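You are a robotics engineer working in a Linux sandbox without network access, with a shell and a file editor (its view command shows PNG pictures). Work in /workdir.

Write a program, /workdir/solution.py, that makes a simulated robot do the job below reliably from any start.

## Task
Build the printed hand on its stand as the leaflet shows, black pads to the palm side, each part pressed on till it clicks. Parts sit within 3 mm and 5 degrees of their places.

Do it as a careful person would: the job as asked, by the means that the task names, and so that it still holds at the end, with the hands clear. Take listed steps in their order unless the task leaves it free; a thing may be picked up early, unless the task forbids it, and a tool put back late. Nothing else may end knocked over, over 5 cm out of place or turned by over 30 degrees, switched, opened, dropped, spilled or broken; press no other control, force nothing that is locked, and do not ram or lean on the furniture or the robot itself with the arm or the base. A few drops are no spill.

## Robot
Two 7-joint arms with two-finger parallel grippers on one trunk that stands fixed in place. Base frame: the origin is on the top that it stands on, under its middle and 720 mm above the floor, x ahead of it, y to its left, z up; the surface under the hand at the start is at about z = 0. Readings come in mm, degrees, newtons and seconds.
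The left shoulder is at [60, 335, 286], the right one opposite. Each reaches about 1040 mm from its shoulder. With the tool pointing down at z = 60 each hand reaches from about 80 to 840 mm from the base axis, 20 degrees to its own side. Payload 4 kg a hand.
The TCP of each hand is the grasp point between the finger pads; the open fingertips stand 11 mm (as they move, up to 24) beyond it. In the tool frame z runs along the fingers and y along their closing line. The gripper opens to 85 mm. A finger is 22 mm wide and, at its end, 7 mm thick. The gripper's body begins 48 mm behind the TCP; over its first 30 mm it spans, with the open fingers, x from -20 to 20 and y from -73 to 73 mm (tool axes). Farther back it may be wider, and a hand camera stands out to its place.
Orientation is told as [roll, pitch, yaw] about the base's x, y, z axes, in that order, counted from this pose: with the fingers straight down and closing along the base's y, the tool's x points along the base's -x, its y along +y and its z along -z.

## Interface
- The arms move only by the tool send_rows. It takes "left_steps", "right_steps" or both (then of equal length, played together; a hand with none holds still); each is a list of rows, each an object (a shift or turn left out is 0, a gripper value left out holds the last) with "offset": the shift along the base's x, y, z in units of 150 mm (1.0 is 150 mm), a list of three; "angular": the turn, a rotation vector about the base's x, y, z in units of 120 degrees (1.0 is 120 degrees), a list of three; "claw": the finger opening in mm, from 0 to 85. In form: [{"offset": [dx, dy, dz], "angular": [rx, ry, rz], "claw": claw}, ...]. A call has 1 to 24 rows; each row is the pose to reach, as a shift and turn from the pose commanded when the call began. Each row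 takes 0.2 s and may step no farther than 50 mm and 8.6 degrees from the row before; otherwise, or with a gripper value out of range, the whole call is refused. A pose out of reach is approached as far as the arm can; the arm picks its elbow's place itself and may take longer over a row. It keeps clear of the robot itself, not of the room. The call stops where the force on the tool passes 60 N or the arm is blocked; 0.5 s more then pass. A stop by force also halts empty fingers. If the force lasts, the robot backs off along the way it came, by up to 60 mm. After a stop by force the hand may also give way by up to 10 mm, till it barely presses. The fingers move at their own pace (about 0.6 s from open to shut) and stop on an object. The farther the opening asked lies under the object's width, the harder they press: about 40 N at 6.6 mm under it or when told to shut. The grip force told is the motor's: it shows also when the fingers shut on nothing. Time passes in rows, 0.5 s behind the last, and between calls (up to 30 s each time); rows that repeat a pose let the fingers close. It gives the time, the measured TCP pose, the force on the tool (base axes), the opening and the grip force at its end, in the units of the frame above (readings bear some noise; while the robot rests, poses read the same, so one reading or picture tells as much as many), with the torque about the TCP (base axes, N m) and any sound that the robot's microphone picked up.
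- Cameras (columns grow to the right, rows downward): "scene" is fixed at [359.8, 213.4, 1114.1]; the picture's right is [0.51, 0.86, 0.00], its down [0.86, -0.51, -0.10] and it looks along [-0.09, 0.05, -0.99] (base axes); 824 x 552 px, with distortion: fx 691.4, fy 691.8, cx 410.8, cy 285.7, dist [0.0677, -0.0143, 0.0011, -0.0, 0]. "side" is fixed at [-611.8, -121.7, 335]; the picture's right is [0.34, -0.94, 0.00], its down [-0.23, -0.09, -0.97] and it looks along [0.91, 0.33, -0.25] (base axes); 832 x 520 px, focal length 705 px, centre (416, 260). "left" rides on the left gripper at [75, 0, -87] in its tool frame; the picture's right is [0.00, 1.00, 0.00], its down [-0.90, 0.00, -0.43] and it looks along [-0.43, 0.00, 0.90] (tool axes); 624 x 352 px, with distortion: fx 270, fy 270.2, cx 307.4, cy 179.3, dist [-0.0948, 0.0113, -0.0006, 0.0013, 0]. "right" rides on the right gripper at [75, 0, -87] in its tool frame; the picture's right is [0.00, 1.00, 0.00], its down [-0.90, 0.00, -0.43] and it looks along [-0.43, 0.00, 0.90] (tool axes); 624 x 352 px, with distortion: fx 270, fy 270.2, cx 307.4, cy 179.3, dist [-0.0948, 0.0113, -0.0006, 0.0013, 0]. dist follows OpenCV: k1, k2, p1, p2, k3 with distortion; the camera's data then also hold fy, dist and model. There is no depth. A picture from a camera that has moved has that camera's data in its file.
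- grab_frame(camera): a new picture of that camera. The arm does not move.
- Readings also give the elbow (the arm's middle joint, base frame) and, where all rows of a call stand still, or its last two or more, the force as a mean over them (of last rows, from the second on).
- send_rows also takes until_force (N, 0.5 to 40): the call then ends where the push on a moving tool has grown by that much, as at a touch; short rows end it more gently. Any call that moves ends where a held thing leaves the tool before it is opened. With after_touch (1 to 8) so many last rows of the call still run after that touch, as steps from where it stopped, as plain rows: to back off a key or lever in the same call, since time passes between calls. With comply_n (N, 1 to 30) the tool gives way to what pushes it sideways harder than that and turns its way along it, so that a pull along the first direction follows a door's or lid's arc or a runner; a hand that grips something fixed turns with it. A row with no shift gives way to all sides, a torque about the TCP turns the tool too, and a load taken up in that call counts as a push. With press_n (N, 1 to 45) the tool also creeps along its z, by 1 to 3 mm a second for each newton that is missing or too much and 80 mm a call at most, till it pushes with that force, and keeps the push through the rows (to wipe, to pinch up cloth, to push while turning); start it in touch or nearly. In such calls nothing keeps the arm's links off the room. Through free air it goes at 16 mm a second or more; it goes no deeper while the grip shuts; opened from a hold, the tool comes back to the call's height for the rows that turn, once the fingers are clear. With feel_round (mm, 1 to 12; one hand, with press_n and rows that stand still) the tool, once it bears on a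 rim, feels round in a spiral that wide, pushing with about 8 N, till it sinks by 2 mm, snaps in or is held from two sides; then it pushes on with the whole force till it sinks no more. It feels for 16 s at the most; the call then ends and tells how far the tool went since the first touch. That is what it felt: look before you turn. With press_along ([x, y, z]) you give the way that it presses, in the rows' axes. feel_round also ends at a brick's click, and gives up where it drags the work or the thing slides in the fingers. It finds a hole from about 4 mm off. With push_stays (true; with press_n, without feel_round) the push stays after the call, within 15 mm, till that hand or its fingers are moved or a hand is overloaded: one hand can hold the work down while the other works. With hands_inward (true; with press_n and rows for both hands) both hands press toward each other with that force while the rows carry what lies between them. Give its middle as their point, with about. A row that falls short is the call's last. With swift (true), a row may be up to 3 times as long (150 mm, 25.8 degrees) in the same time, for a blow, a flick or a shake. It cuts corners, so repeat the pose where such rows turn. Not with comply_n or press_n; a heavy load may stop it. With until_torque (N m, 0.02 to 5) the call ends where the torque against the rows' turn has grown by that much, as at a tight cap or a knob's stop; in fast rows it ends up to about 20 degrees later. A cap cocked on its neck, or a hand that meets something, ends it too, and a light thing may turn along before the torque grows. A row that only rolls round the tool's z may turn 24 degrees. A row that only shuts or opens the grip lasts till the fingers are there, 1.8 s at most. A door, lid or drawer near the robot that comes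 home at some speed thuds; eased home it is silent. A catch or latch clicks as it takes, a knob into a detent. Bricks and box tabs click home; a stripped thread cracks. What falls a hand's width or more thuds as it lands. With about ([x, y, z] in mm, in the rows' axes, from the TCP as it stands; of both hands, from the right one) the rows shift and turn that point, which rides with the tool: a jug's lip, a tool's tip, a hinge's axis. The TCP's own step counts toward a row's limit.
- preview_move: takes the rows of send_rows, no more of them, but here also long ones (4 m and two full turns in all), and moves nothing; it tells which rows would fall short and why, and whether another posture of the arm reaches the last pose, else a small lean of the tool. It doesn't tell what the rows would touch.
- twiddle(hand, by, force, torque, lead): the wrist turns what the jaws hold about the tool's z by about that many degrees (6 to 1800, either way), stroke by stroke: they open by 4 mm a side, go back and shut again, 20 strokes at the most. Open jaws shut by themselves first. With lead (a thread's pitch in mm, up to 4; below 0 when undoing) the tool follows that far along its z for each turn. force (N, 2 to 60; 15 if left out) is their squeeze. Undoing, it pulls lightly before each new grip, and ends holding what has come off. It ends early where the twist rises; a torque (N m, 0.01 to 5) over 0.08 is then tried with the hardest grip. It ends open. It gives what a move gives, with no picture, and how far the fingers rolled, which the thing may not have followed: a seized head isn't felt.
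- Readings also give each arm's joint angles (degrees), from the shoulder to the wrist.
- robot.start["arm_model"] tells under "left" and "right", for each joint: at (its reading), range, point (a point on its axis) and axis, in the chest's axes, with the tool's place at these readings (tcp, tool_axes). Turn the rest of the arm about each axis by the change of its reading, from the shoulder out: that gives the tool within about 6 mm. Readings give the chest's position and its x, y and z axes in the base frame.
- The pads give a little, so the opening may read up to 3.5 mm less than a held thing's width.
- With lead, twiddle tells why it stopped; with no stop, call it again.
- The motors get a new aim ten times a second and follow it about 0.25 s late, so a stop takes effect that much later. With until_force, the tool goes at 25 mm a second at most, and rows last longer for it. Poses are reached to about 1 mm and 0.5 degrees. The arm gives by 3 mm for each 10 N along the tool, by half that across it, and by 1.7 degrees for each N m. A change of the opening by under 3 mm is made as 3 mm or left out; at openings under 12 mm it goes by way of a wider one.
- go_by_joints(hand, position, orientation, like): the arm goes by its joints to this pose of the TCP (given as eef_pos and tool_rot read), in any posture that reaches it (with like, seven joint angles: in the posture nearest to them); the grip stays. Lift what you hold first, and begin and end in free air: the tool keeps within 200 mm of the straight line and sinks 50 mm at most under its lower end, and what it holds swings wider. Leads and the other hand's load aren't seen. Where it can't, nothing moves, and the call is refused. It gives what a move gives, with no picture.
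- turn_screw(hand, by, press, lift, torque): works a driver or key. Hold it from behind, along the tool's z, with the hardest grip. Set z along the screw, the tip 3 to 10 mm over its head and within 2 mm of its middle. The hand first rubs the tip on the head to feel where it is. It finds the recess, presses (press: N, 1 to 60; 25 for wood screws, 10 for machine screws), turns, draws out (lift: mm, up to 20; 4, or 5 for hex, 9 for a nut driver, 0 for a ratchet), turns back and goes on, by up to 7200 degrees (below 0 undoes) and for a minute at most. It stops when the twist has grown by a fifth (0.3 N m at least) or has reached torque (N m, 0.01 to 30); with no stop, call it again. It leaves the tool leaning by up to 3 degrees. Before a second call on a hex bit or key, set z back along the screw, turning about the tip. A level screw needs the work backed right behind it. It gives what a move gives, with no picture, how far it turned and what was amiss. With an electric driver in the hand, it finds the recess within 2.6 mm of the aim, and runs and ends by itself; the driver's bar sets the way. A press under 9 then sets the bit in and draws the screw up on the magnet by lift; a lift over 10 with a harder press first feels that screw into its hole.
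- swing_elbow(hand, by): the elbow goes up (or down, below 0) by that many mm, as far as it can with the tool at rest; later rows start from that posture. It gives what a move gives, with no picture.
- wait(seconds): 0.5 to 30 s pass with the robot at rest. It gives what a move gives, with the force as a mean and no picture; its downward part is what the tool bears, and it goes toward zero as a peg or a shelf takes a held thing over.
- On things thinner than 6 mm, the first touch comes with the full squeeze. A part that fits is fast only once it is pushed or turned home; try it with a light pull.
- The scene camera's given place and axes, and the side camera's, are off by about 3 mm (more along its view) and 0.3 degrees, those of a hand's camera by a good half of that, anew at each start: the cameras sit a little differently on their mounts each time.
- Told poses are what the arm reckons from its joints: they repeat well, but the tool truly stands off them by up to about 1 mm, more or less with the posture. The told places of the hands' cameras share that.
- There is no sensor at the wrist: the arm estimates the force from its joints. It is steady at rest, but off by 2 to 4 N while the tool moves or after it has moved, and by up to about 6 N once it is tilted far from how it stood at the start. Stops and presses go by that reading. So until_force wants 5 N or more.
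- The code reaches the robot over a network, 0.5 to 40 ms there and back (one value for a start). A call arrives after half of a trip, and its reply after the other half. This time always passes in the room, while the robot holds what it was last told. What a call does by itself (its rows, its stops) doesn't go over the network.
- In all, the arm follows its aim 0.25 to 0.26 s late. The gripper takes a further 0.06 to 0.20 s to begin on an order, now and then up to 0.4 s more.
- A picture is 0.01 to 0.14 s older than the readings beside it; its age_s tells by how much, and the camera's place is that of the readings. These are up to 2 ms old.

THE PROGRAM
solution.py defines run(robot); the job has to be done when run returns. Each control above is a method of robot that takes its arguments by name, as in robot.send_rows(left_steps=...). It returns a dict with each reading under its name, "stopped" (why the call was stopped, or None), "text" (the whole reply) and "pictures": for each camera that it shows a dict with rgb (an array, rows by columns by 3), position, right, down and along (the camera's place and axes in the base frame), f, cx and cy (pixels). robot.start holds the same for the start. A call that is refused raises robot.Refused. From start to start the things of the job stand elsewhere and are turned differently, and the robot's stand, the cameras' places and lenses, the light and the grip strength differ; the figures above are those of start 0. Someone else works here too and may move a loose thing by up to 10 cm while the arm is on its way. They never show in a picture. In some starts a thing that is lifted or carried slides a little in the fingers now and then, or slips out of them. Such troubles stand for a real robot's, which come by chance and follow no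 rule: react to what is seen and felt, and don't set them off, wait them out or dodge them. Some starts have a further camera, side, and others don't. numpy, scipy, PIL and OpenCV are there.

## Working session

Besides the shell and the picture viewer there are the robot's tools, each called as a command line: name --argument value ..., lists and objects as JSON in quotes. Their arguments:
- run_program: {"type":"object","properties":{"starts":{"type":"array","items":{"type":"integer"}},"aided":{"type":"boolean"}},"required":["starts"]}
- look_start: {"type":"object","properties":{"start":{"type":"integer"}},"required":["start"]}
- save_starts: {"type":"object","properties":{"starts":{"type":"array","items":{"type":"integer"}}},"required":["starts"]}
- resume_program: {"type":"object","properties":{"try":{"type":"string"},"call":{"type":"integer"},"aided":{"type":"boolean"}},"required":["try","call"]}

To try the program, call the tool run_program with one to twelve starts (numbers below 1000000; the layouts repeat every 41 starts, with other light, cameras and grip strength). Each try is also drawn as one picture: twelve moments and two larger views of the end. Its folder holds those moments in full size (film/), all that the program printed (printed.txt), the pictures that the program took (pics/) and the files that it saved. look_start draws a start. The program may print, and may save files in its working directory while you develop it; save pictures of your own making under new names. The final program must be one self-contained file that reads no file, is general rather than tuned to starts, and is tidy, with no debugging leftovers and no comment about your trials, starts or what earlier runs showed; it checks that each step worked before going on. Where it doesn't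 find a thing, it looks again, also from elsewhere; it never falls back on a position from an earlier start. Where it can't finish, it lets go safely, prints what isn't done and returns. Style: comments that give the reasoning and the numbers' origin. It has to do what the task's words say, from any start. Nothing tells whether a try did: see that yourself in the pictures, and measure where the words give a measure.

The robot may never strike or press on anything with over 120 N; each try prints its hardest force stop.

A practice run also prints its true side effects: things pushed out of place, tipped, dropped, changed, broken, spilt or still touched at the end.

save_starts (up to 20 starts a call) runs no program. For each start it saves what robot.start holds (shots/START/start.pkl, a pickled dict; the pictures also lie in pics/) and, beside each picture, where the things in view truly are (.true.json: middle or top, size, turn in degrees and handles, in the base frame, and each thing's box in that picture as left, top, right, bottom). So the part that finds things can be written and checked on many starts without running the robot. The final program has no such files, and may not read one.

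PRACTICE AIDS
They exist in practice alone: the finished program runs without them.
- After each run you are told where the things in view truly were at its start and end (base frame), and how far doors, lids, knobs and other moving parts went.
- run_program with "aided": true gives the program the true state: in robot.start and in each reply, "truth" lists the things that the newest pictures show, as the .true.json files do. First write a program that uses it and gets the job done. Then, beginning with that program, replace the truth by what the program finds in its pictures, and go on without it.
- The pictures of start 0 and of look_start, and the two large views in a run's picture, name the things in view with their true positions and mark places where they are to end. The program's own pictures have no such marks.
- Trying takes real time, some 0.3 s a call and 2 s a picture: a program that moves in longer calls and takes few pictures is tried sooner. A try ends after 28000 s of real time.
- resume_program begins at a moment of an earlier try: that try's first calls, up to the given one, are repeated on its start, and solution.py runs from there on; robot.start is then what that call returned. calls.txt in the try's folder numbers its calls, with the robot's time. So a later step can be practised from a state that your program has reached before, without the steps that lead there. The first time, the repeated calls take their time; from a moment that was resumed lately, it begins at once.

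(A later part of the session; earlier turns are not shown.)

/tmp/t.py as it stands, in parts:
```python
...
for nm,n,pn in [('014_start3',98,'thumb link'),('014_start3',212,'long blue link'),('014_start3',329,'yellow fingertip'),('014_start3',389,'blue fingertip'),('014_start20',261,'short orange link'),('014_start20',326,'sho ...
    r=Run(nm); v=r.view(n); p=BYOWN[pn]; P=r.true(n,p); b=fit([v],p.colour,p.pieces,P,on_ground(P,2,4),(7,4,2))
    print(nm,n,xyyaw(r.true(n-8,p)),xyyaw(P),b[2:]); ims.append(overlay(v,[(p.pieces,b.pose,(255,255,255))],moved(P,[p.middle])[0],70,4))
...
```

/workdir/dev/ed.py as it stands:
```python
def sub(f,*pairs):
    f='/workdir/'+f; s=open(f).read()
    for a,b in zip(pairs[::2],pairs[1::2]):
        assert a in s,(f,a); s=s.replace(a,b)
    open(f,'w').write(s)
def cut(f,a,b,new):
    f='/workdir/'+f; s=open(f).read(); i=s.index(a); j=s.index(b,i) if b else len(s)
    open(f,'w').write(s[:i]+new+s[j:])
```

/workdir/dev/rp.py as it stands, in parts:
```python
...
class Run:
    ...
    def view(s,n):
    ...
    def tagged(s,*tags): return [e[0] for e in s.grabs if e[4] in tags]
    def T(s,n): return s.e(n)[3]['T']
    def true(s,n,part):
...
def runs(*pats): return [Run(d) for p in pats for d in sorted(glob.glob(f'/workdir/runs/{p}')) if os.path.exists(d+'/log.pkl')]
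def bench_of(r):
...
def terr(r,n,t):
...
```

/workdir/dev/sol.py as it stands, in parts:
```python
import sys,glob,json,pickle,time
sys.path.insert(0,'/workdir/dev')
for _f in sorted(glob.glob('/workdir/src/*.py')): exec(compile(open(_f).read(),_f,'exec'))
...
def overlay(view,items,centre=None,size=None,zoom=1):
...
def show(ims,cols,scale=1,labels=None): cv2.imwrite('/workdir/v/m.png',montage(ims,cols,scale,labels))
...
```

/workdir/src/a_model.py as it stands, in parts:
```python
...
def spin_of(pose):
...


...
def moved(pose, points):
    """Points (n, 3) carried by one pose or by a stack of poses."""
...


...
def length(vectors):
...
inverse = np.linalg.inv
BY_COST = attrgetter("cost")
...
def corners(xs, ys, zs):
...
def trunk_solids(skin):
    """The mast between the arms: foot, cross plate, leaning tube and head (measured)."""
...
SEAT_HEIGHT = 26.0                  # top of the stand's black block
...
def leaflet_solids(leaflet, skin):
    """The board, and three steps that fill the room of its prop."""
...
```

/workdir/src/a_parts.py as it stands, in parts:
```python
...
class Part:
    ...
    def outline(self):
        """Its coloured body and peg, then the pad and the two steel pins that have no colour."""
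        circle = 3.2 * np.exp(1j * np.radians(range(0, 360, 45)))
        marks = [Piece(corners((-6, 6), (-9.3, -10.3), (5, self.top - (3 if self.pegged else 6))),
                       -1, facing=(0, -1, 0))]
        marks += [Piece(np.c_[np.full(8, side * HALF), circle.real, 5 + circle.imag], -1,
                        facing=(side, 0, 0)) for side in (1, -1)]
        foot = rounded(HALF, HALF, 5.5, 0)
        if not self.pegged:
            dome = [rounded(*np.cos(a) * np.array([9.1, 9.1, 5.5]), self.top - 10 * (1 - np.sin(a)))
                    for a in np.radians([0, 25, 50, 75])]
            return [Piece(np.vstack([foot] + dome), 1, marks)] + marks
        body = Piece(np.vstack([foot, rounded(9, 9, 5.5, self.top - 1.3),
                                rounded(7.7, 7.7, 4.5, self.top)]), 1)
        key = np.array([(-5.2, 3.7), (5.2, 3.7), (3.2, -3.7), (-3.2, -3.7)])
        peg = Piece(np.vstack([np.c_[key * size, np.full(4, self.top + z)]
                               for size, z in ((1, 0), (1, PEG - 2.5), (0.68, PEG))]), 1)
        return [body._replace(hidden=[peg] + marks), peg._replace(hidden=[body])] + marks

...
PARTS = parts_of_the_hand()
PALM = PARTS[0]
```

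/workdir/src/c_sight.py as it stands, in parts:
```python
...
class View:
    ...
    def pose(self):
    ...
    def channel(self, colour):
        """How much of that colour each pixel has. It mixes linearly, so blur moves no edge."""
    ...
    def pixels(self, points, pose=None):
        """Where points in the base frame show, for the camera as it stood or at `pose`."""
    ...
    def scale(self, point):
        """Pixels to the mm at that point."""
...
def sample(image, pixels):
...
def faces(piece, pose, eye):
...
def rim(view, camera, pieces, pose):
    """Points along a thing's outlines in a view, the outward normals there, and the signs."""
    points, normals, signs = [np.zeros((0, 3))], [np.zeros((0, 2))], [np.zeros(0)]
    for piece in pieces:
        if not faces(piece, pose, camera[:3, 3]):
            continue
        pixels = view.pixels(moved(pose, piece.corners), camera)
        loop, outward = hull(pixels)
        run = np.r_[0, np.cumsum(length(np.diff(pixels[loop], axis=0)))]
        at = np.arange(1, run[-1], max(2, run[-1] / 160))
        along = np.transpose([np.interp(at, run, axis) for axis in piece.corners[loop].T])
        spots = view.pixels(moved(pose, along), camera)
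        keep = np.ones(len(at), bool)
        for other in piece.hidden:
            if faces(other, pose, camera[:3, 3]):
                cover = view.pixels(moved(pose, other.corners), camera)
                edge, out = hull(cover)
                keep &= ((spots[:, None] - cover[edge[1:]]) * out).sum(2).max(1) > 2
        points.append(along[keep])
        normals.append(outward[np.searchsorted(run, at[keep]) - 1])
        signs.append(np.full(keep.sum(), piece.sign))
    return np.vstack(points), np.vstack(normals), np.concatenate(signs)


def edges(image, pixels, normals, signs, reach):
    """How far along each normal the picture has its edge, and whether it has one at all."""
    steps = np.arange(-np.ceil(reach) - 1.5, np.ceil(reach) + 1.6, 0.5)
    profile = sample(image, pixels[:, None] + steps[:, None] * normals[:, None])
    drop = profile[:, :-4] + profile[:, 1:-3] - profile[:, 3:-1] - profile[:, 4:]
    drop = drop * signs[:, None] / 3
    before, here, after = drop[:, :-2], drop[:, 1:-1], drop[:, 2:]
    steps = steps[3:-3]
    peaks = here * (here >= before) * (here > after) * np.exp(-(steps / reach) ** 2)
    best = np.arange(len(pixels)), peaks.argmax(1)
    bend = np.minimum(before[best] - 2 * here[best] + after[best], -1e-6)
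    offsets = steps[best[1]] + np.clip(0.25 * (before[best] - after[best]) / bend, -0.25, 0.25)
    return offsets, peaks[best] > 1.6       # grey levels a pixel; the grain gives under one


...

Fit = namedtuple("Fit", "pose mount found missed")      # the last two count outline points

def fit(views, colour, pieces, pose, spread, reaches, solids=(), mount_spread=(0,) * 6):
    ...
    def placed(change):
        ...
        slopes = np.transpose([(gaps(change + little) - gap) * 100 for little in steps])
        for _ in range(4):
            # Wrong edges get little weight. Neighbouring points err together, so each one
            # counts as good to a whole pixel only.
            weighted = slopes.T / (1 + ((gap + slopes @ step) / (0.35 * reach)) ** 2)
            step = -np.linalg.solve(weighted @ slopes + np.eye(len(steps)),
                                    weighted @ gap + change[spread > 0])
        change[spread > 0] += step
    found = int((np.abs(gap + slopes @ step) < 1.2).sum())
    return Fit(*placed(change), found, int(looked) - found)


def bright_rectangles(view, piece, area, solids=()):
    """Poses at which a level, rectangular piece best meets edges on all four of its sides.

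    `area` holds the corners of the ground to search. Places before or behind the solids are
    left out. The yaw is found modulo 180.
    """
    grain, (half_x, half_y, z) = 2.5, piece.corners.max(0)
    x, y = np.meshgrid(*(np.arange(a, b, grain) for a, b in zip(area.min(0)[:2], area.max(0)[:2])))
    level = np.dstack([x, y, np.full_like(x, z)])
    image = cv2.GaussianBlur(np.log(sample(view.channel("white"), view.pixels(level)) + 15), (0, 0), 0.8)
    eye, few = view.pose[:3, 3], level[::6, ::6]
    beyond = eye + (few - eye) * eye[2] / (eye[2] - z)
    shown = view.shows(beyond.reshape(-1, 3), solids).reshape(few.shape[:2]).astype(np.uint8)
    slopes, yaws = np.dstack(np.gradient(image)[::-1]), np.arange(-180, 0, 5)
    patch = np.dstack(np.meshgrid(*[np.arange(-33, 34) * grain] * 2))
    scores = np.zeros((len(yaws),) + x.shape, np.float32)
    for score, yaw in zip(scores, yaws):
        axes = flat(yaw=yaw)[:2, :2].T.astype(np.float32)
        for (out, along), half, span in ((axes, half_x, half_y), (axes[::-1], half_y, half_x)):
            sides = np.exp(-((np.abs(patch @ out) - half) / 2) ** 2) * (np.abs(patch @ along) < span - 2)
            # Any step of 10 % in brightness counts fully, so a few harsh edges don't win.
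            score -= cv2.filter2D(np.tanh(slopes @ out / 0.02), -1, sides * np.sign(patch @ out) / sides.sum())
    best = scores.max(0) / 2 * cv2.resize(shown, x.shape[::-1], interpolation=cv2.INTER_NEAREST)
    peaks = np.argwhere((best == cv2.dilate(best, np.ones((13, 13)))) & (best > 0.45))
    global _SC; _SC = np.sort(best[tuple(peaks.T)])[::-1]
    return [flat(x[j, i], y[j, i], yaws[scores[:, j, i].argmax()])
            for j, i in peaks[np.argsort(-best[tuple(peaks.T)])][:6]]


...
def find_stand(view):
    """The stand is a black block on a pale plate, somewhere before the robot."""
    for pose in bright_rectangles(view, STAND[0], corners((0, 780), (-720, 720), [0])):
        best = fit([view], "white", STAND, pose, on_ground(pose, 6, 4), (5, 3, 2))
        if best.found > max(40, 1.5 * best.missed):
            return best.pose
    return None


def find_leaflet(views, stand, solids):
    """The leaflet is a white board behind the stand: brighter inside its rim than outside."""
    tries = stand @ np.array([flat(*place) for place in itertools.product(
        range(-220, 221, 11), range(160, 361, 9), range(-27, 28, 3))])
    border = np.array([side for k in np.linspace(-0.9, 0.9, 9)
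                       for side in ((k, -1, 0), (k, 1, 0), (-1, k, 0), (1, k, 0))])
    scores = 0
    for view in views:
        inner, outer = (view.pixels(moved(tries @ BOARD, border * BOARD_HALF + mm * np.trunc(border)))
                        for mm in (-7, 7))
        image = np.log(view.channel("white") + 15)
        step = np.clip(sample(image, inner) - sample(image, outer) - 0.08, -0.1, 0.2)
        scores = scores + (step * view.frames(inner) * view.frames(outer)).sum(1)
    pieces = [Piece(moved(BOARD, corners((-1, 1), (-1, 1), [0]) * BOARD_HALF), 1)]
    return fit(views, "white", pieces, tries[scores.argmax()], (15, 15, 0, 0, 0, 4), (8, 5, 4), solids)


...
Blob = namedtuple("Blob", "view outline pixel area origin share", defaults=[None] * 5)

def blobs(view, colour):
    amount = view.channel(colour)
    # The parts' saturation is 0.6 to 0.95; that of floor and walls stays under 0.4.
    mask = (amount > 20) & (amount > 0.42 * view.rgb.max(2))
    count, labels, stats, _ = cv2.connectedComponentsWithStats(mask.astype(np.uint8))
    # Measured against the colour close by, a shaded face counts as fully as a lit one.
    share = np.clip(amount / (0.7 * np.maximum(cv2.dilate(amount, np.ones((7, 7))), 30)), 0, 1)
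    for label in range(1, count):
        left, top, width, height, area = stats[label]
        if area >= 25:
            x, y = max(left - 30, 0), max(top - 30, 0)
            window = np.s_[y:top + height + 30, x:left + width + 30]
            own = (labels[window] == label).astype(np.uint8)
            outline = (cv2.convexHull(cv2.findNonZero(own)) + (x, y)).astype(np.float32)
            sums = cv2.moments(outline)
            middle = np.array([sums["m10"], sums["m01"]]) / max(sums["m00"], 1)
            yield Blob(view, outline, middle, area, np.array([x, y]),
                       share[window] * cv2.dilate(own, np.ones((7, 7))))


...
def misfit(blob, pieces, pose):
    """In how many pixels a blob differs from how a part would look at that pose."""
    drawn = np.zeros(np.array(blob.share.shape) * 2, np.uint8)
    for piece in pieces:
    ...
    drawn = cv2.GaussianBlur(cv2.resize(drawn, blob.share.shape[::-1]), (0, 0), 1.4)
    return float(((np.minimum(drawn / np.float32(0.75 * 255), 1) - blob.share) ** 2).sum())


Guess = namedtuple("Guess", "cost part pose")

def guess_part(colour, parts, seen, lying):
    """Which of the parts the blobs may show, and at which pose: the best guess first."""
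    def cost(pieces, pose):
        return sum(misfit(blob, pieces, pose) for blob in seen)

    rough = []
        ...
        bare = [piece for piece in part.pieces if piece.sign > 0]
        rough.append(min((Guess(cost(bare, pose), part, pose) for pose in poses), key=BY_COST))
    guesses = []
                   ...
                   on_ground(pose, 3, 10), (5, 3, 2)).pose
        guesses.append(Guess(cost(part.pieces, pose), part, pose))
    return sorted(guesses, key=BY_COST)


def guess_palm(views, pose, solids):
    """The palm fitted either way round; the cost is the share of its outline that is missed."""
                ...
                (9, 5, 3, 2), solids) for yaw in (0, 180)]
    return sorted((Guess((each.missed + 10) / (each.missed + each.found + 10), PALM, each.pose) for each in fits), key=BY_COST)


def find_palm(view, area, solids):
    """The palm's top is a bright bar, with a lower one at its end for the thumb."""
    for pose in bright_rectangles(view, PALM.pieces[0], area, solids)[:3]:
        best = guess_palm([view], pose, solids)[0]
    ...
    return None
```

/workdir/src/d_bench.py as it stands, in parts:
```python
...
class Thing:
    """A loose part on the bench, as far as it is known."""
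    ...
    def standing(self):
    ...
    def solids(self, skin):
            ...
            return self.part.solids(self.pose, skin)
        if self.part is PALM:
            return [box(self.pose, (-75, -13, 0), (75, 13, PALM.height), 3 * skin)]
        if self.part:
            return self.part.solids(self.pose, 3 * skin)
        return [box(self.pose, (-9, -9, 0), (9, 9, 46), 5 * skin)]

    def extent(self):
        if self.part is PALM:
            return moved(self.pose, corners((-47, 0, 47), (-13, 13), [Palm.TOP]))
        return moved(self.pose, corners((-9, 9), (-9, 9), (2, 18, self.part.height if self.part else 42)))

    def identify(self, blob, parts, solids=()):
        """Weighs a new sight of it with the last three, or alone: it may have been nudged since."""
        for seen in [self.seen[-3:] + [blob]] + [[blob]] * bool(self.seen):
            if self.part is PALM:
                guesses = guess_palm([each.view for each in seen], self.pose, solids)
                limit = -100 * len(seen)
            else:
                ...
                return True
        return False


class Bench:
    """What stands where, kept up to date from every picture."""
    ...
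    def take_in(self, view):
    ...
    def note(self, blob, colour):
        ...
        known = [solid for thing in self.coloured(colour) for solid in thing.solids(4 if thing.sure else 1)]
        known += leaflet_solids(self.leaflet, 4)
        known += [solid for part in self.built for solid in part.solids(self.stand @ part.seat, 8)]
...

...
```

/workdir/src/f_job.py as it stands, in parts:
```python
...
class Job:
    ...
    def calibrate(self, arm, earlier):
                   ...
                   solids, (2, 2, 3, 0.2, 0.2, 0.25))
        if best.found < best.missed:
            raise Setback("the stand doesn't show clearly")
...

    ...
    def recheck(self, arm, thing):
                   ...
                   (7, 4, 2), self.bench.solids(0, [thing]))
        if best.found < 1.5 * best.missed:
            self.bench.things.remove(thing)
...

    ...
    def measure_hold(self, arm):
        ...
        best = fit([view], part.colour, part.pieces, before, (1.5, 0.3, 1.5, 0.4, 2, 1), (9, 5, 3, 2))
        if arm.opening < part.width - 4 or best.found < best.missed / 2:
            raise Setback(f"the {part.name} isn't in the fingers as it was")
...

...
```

View /workdir/v/m.png

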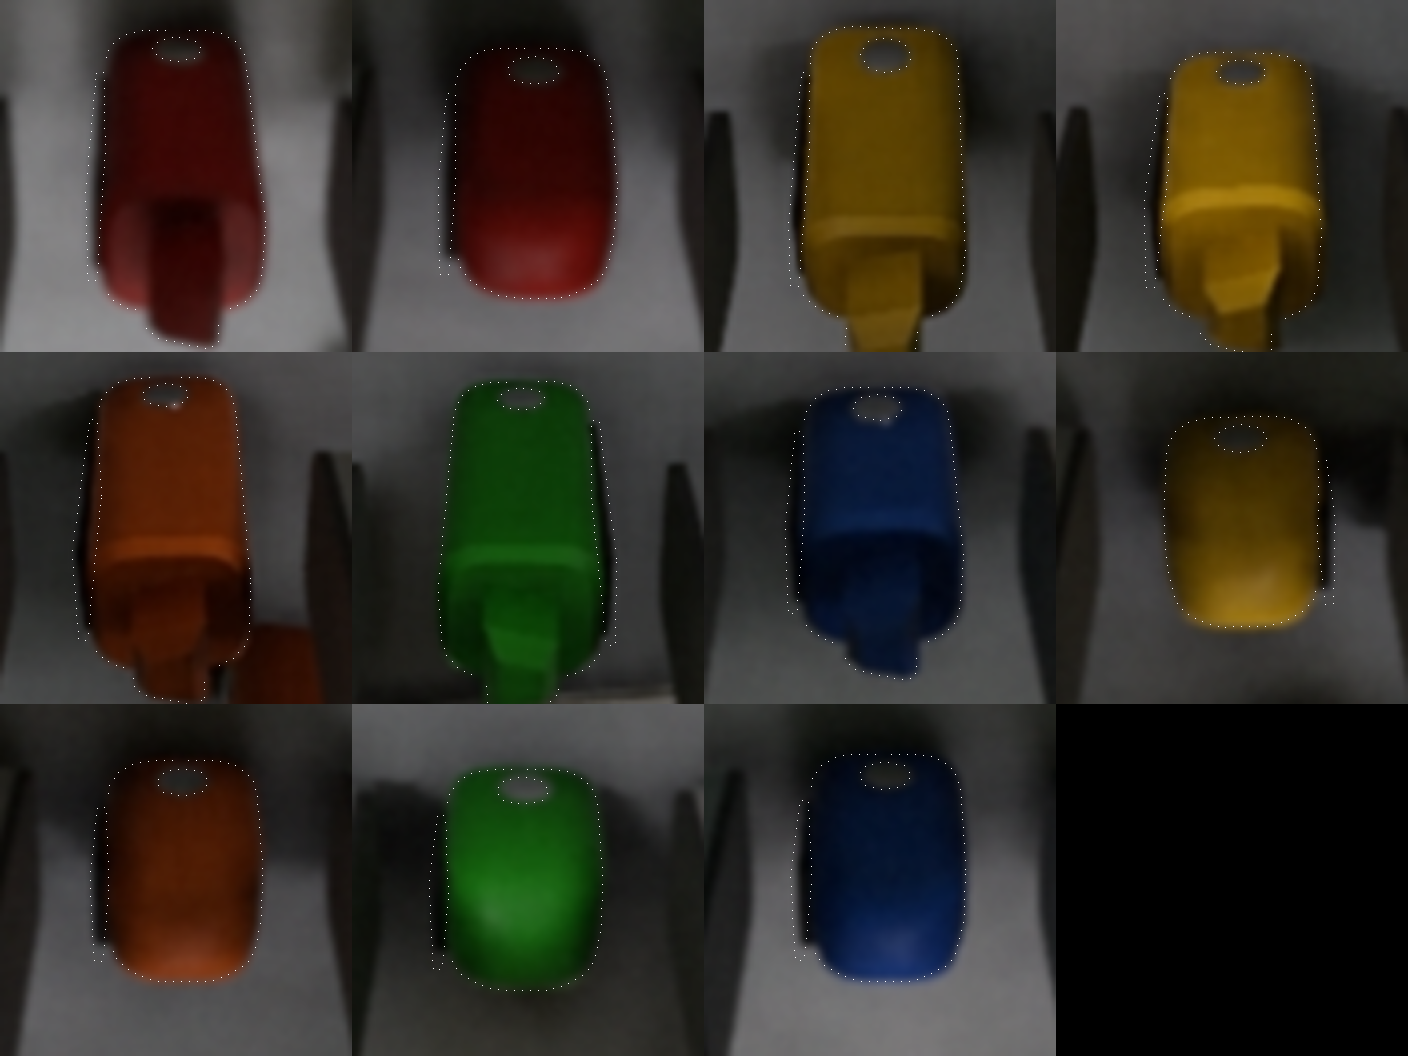

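```bash
cd /workdir && export OMP_NUM_THREADS=1 OPENBLAS_NUM_THREADS=1 && sed -i "s/r=Run(nm); v=r.view(n)/r=Run(nm); n=max(k for k in r.file if k<=n); v=r.view(n)/" /tmp/t.py && rm v/m.png && python /tmp/t.py
```

```text
014_start3 98 [ 252. -126.  -60.] [ 252. -126.  -60.] (54, 9)
014_start3 212 [ 243. -706. -170.] [ 243. -706. -170.] (62, 5)
014_start3 328 [ 287. -416. -124.] [ 303. -469. -124.] (0, 0)
014_start3 389 [ 388. -153. -109.] [ 388. -153. -109.] (45, 20)
014_start20 260 [ 182. -224.   64.] [ 190. -160.   68.] (71, 29)
014_start20 325 [ 424. -576.   63.] [ 424. -576.   63.] (112, 71)
```

View /workdir/v/m.png

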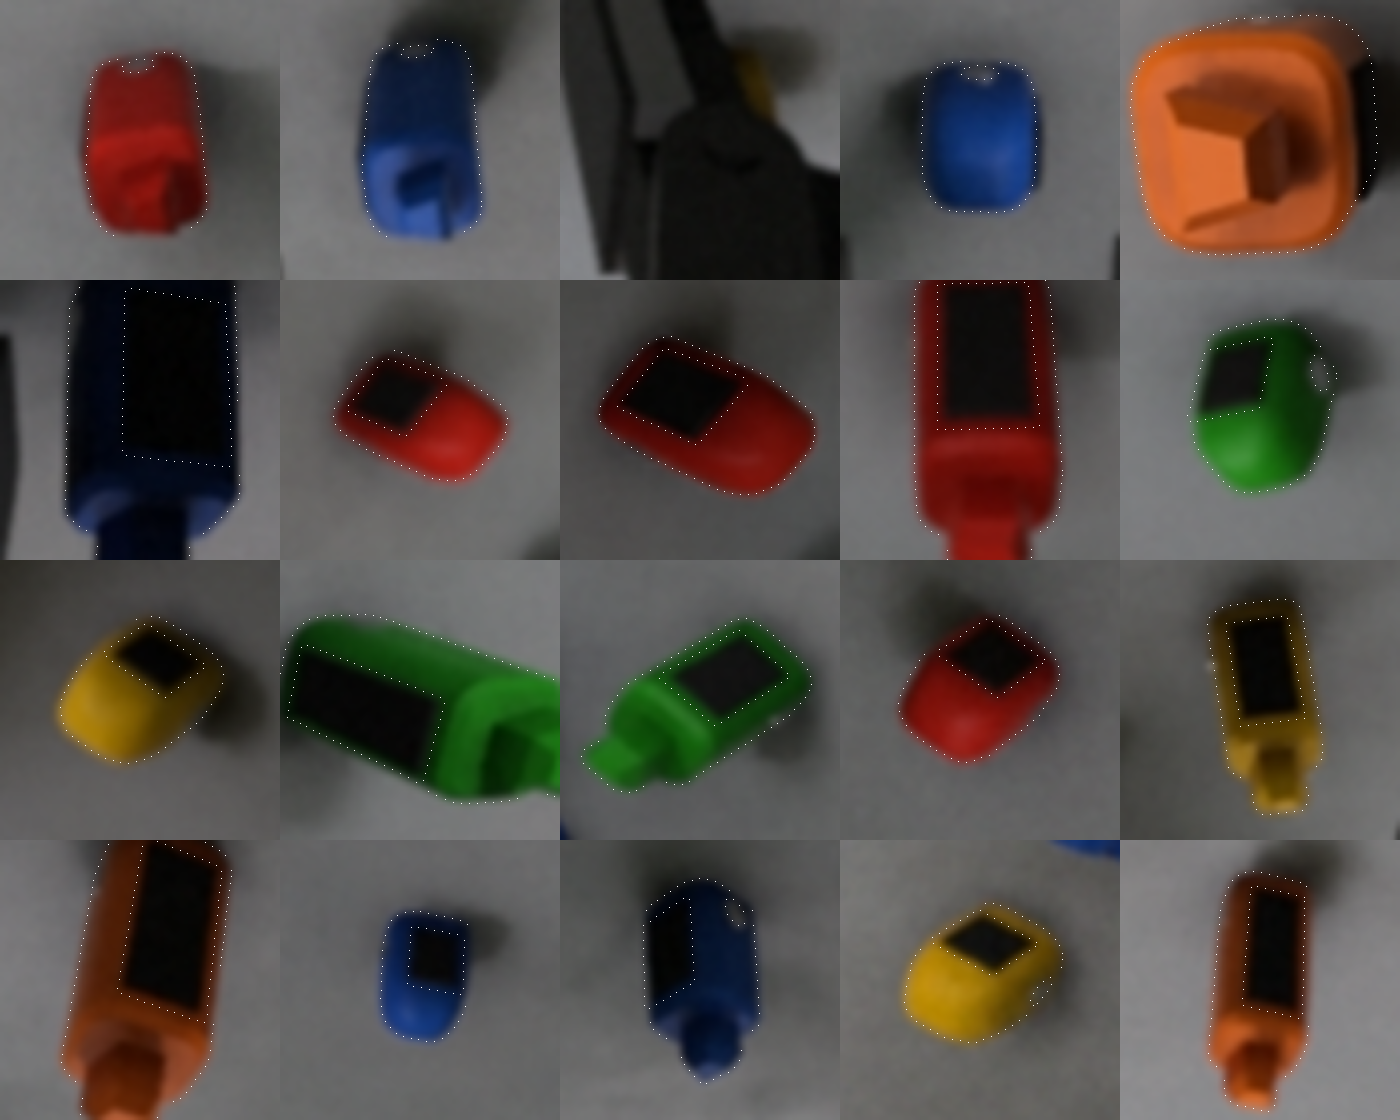

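```bash
cd /workdir && export OMP_NUM_THREADS=1 OPENBLAS_NUM_THREADS=1 && cat > /tmp/e.py <<'EOF'
import sys; sys.path.insert(0,'/workdir/dev')
from ed import *
sub('src/a_parts.py','corners((-6, 6), (-9.3, -10.3), (5, self.top - (3 if self.pegged else 6)))','corners((-5.6, 5.6), (-9.3, -10), (4, self.top - (4 if self.pegged else 8.5)))')
sub('src/c_sight.py','return offsets, peaks[best] > 1.6       # grey levels a pixel; the grain gives under one','return offsets, peaks[best] > 1.1       # grey levels a pixel; the grain gives under one',
'mask = (amount > 20) &','mask = (amount > 9) &','np.ones((7, 7))), 30)), 0, 1)','np.ones((7, 7))), 16)), 0, 1)',
'''        if area >= 25:
            x, y = max(left - 30, 0), max(top - 30, 0)
            window = np.s_[y:top + height + 30, x:left + width + 30]
            own = (labels[window] == label).astype(np.uint8)
''','''        x, y = max(left - 30, 0), max(top - 30, 0)
        window = np.s_[y:top + height + 30, x:left + width + 30]
        own = (labels[window] == label).astype(np.uint8)
        # A part's side can lie in deep shadow, but its top is always lit.
        if area >= 25 and (amount[window] * own).max() > 22:
''',
'''    """In how many pixels a blob differs from how a part would look at that pose."""''','''    """By what share of its area a blob differs from how a part would look at that pose."""''',
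'''    return float(((np.minimum(drawn / np.float32(0.75 * 255), 1) - blob.share) ** 2).sum())''','''    # The 200 pixels added make a small, far blob count for less.
    return ((np.minimum(drawn / np.float32(0.75 * 255), 1) - blob.share) ** 2).sum() / (blob.area + 200)''',
'Guess = namedtuple("Guess", "cost part pose")','Guess = namedtuple("Guess", "cost part pose costs")     # the cost is the mean of the views\' costs',
'''    def cost(pieces, pose):
        return sum(misfit(blob, pieces, pose) for blob in seen)
''','''    def judged(part, pieces, pose):
        costs = np.array([misfit(blob, pieces, pose) for blob in seen])
        return Guess(costs.mean(), part, pose, costs)
''','Guess(cost(bare, pose), part, pose)','judged(part, bare, pose)','Guess(cost(part.pieces, pose), part, pose)','judged(part, part.pieces, pose)',
'''    return sorted((Guess((each.missed + 10) / (each.missed + each.found + 10), PALM, each.pose) for each in fits), key=BY_COST)''',
'''    return sorted((Guess(each.missed, PALM, each.pose, np.array([each.missed])) for each in fits), key=BY_COST)''',
'Fit = namedtuple("Fit", "pose mount found missed")      # the last two count outline points','Fit = namedtuple("Fit", "pose mount missed")    # missed: the share of the outline without an edge',
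'''    found = int((np.abs(gap + slopes @ step) < 1.2).sum())
    return Fit(*placed(change), found, int(looked) - found)''','''    # Ten more points count as missed, so that a mere glimpse proves nothing.
    return Fit(*placed(change), 1 - (np.abs(gap + slopes @ step) < 1.3).sum() / (looked + 10))''',
'(best > 0.45))\n    global _SC; _SC = np.sort(best[tuple(peaks.T)])[::-1]','(best > 0.8))',
'    peaks = np.argwhere','    # Three sides of four, as at the end of any bright bar, would score 0.75.\n    peaks = np.argwhere',
'[:6]]','[:3]]','solids)[:3]:','solids):',
'''        if best.found > max(40, 1.5 * best.missed):
            return best.pose''','''        block, *plate = sample(view.channel("white"), view.pixels(
            moved(best.pose, [(0, 0, SEAT_HEIGHT), (-52, 0, 6), (52, 0, 6)])))
        if block < 0.5 * min(plate):
            return best.pose''')
cut('src/d_bench.py','            if self.part is PALM:\n                guesses','        return False\n\n\nclass Bench','''            if self.part is PALM:
                guesses = guess_palm([each.view for each in seen], self.pose, solids)
            else:
                guesses = guess_part(self.colour, parts, seen, False)
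                if guesses[0].cost > 0.06:
                    guesses = sorted(guesses + guess_part(self.colour, parts, seen, True), key=BY_COST)
            best = guesses[0]
            if best.cost < (0.3 if self.part is PALM else 0.15):
                # For each rival, one view at least must tell plainly against it. A pad that is
                # seen at all squarely covers 15 to 30 % of a part; a blurred rim makes up to 5 %.
                margin = min(((guess.costs - best.costs).max() for guess in guesses if guess.part is not best.part
                              or length(spin_of(guess.pose @ inverse(best.pose))) > 40), default=1)
                self.part, self.pose, self.seen = best.part, best.pose, seen
                self.sure = len(seen) > 1 and margin > 0.08
                self.dbg = best.cost, margin
                return True
''')
sub('src/d_bench.py','known += leaflet_solids(self.leaflet, 4)','known += leaflet_solids(self.leaflet, 4) + trunk_solids(4)')
sub('src/f_job.py','if best.found < best.missed:','if best.missed > 0.5:','if best.found < 1.5 * best.missed:','if best.missed > 0.55:','best.found < best.missed / 2','best.missed > 0.7')
EOF
python /tmp/e.py; cat > dev/surv.py <<'EOF'
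from rp import *
import sol
rows=[]; _id=Thing.identify
def spy(t,blob,parts,solids=()):
    ok=_id(t,blob,parts,solids); n=blob.view.n
    if ok and TN[t.part.name] in r.T(n):
        e=terr(r,n,t); rows.append((length(e[:2])<8 and abs(e[2])<30 and t.standing(),len(t.seen),*t.dbg,t.sure,t.part is PALM))
        if t.sure and not rows[-1][0]: print('  WRONG',n,t.part.name,e,t.dbg)
    return ok
Thing.identify=spy
for r in runs(*sys.argv[1:]):
    b=bench_of(r); t0=time.time(); first=(r.tagged('recheck')+[130])[0]; lost=[]; cal=r.tagged('calibrate')
    for n in r.tagged('calibrate','inspect','search','survey',''):
        if n>min(first,130): break
        was=[t for t in b.things if t.sure]; v=r.view(n)
        if v.arm and n<=cal[0]: v.arm.stand=None
        b.take_in(v); lost+=[(n,t.part.name) for t in was if t not in b.things or not t.sure]
    E=np.array([terr(r,n,t) for t in b.things if t.sure])
    print(r.name,'sure',len(E),np.abs(E).max(0),'unsure',[(t.colour,t.pose[:2,3].round().tolist(),np.round(getattr(t,'dbg',0),2).tolist()) for t in b.things if not t.sure],'lost',lost,round(time.time()-t0))
A=np.array(rows,float)
for ok in(1,0):
    for m,nm in((A[:,1]==1,'one'),(A[:,1]>1,'more')):
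        x=A[(A[:,0]==ok)&m&(A[:,5]==0)]
        if len(x): print('ok' if ok else 'bad',nm,len(x),'cost',np.percentile(x[:,2],[10,50,90,100]).round(3).tolist(),'margin',np.percentile(x[:,3],[10,50,90,100]).round(3).tolist())
print('palm',A[A[:,5]==1][:,:4].round(2).tolist())
EOF
python dev/surv.py '014*'
```

```text
Traceback (most recent call last):
  File "/workdir/dev/surv.py", line 17, in <module>
    b.take_in(v); lost+=[(n,t.part.name) for t in was if t not in b.things or not t.sure]
    ~~~~~~~~~^^^
  File "/workdir/src/d_bench.py", line 112, in take_in
    self.take_in_colour(view, colour)
    ~~~~~~~~~~~~~~~~~~~^^^^^^^^^^^^^^
  File "/workdir/src/d_bench.py", line 154, in take_in_colour
    and thing.identify(blob, parts)):
        ~~~~~~~~~~~~~~^^^^^^^^^^^^^
  File "/workdir/dev/surv.py", line 5, in spy
    ok=_id(t,blob,parts,solids); n=blob.view.n
  File "/workdir/src/d_bench.py", line 38, in identify
    guesses = guess_part(self.colour, parts, seen, False)
  File "/workdir/src/c_sight.py", line 302, in guess_part
    for (_, part, pose), quarter in itertools.product(sorted(rough, key=BY_COST)[:2 + lying], range(4)):
        ^^^^^^^^^^^^^^^
ValueError: too many values to unpack (expected 3)
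```

```bash
cd /workdir && export OMP_NUM_THREADS=1 OPENBLAS_NUM_THREADS=1 && sed -i 's/for (_, part, pose), quarter/for (_, part, pose, _), quarter/' src/c_sight.py && python dev/surv.py '014*'
```

```text
014_0 sure 12 [234.65 317.08  22.39] unsure [('orange', [189.0, 165.0], [0.06, 0.06]), ('green', [122.0, 73.0], [0.05, 0.03]), ('green', [431.0, 159.0], [0.05, 0.01])] lost [] 15
014_12 sure 13 [2.27 2.71 3.31] unsure [('orange', [89.0, 27.0], [0.05, 0.04]), ('yellow', [186.0, -90.0], [0.04, 0.01])] lost [(59, 'short green link')] 27
014_20 sure 9 [218.92 311.26  20.17] unsure [('orange', [180.0, -226.0], [0.07, 0.05]), ('orange', [395.0, -192.0], [0.06, 0.04]), ('yellow', [158.0, -123.0], [0.06, 0.05]), ('yellow', [340.0, -239.0], [0.06, 0.04]), ('green', [202.0, -363.0], [0.03, 0.05]), ('red', [166.0, -534.0], [0.03, 0.02])] lost [] 22
014_3 sure 9 [ 87.51 313.81 109.67] unsure [('red', [354.0, -293.0], [0.03, 0.06]), ('yellow', [85.0, -124.0], [0.03, 0.07]), ('green', [325.0, -375.0], [0.03, 0.02]), ('green', [398.0, -39.0], [0.03, 0.07]), ('blue', [388.0, -155.0], [0.06, 0.06]), ('yellow', [287.0, -417.0], [0.08, 0.07])] lost [] 16
ok one 47 cost [0.009, 0.02, 0.054, 0.093] margin [0.002, 0.015, 0.131, 0.239]
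ok more 203 cost [0.019, 0.036, 0.065, 0.113] margin [0.014, 0.039, 0.119, 0.277]
bad one 11 cost [0.01, 0.024, 0.05, 0.05] margin [0.0, 0.001, 0.004, 0.005]
bad more 12 cost [0.043, 0.054, 0.1, 0.125] margin [0.012, 0.018, 0.058, 0.069]
palm [[1.0, 1.0, 0.23, 0.42], [1.0, 2.0, 0.21, 0.38], [1.0, 1.0, 0.22, 0.22], [1.0, 2.0, 0.18, 0.26], [1.0, 1.0, 0.2, 0.53], [1.0, 2.0, 0.22, 0.37], [1.0, 1.0, 0.25, 0.17], [1.0, 2.0, 0.22, 0.2]]
```

```bash
cd /workdir && export OMP_NUM_THREADS=1 OPENBLAS_NUM_THREADS=1 && cat > /tmp/e.py <<'EOF'
import sys; sys.path.insert(0,'/workdir/dev')
from ed import *
sub('src/c_sight.py','''            sums = cv2.moments(outline)
            middle = np.array([sums["m10"], sums["m01"]]) / max(sums["m00"], 1)
            yield Blob(view, outline, middle, area''','''            yield Blob(view, outline, middle_of(outline), area''',
'''def blobs(view''','''def middle_of(pixels):
    sums = cv2.moments(cv2.convexHull(pixels.astype(np.float32)))
    return np.array([sums["m10"], sums["m01"]]) / max(sums["m00"], 1)


def blobs(view''',
'''    for piece in pieces:
        if faces(piece, pose, blob.view.pose[:3, 3]):
            pixels = (blob.view.pixels(moved(pose, piece.corners)) - blob.origin) * 2 + 0.5
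            outline = cv2.convexHull(np.round(np.clip(pixels, -999, 999) * 16).astype(np.int32))
            cv2.fillConvexPoly(drawn, outline, 255 * (piece.sign > 0), shift=4)
''','''    pieces = [piece for piece in pieces if faces(piece, pose, blob.view.pose[:3, 3])]
    outlines = [blob.view.pixels(moved(pose, piece.corners)) for piece in pieces]
    # Each view is off by up to 2 mm with the arm's posture; that much of a shift is free.
    free = 2 * blob.view.scale(pose[:3, 3])
    origin = blob.origin - np.clip(blob.pixel - middle_of(np.vstack(outlines)), -free, free)
    for piece, pixels in zip(pieces, outlines):
        fine = np.round(np.clip((pixels - origin) * 2 + 0.5, -999, 999) * 16).astype(np.int32)
        cv2.fillConvexPoly(drawn, cv2.convexHull(fine), 255 * (piece.sign > 0), shift=4)
''')
sub('dev/surv.py',"E=np.array([terr(r,n,t)","n=v.n; E=np.array([terr(r,n,t)")
EOF
python /tmp/e.py; python dev/surv.py '014*' | cut -c1-330
```

```text
014_0 sure 12 [1.87 3.11 9.37] unsure [('orange', [189.0, 165.0], [0.02, 0.06]), ('green', [122.0, 73.0], [0.03, 0.03]), ('green', [431.0, 159.0], [0.02, 0.0])] lost [] 11
014_12 sure 12 [2.27 2.7  3.31] unsure [('orange', [89.0, 28.0], [0.03, 0.02]), ('yellow', [186.0, -90.0], [0.03, 0.02]), ('yellow', [190.0, -9.0], [0.03, 0.01])] lost [(59, 'short green link')] 29
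014_20 sure 9 [1.1  2.06 2.62] unsure [('orange', [180.0, -226.0], [0.05, 0.06]), ('orange', [395.0, -192.0], [0.03, 0.05]), ('yellow', [158.0, -123.0], [0.02, 0.04]), ('yellow', [340.0, -240.0], [0.03, 0.03]), ('green', [202.0, -363.0], [0.01, 0.06]), ('red', [166.0, -534.0], [0.02, 0.02])] lost [] 17
014_3 sure 9 [2.3  1.57 6.16] unsure [('red', [354.0, -293.0], [0.03, 0.05]), ('yellow', [85.0, -124.0], [0.02, 0.05]), ('green', [325.0, -375.0], [0.02, 0.02]), ('blue', [249.0, -365.0], [0.03, 0.07]), ('blue', [388.0, -155.0], [0.03, 0.05]), ('yellow', [288.0, -414.0], [0.03, 0.04])] lost [] 16
ok one 43 cost [0.01, 0.018, 0.052, 0.092] margin [0.002, 0.02, 0.133, 0.237]
ok more 204 cost [0.015, 0.026, 0.041, 0.079] margin [0.012, 0.036, 0.109, 0.238]
bad one 15 cost [0.011, 0.021, 0.052, 0.119] margin [0.0, 0.001, 0.006, 0.011]
bad more 7 cost [0.022, 0.036, 0.041, 0.044] margin [0.0, 0.006, 0.018, 0.026]
palm [[1.0, 1.0, 0.23, 0.42], [1.0, 2.0, 0.21, 0.38], [1.0, 1.0, 0.22, 0.22], [1.0, 2.0, 0.18, 0.26], [1.0, 1.0, 0.2, 0.53], [1.0, 2.0, 0.22, 0.37], [1.0, 1.0, 0.25, 0.17], [1.0, 2.0, 0.22, 0.2]]
```

```bash
cd /workdir && export OMP_NUM_THREADS=1 OPENBLAS_NUM_THREADS=1 && sed -i 's/margin > 0.08/margin > 0.055/; s/covers 15 to 30 % of a part; a blurred rim makes up to 5 %/covers 10 to 30 % of a part; chance makes up to 3 %/' src/d_bench.py && cat > /tmp/t.py <<'EOF'
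import sys; sys.path.insert(0,'/workdir/dev')
from rp import *
r=Run('014_start12'); ims=[]
for n in (54,59,62,65):
    v=r.view(n); ims.append(overlay(v,[(p.pieces,r.true(600 if 0 else 84,p),(255,255,255)) for p in PARTS]))
show(ims,2)
EOF
python /tmp/t.py
```

```text
(no output)
```

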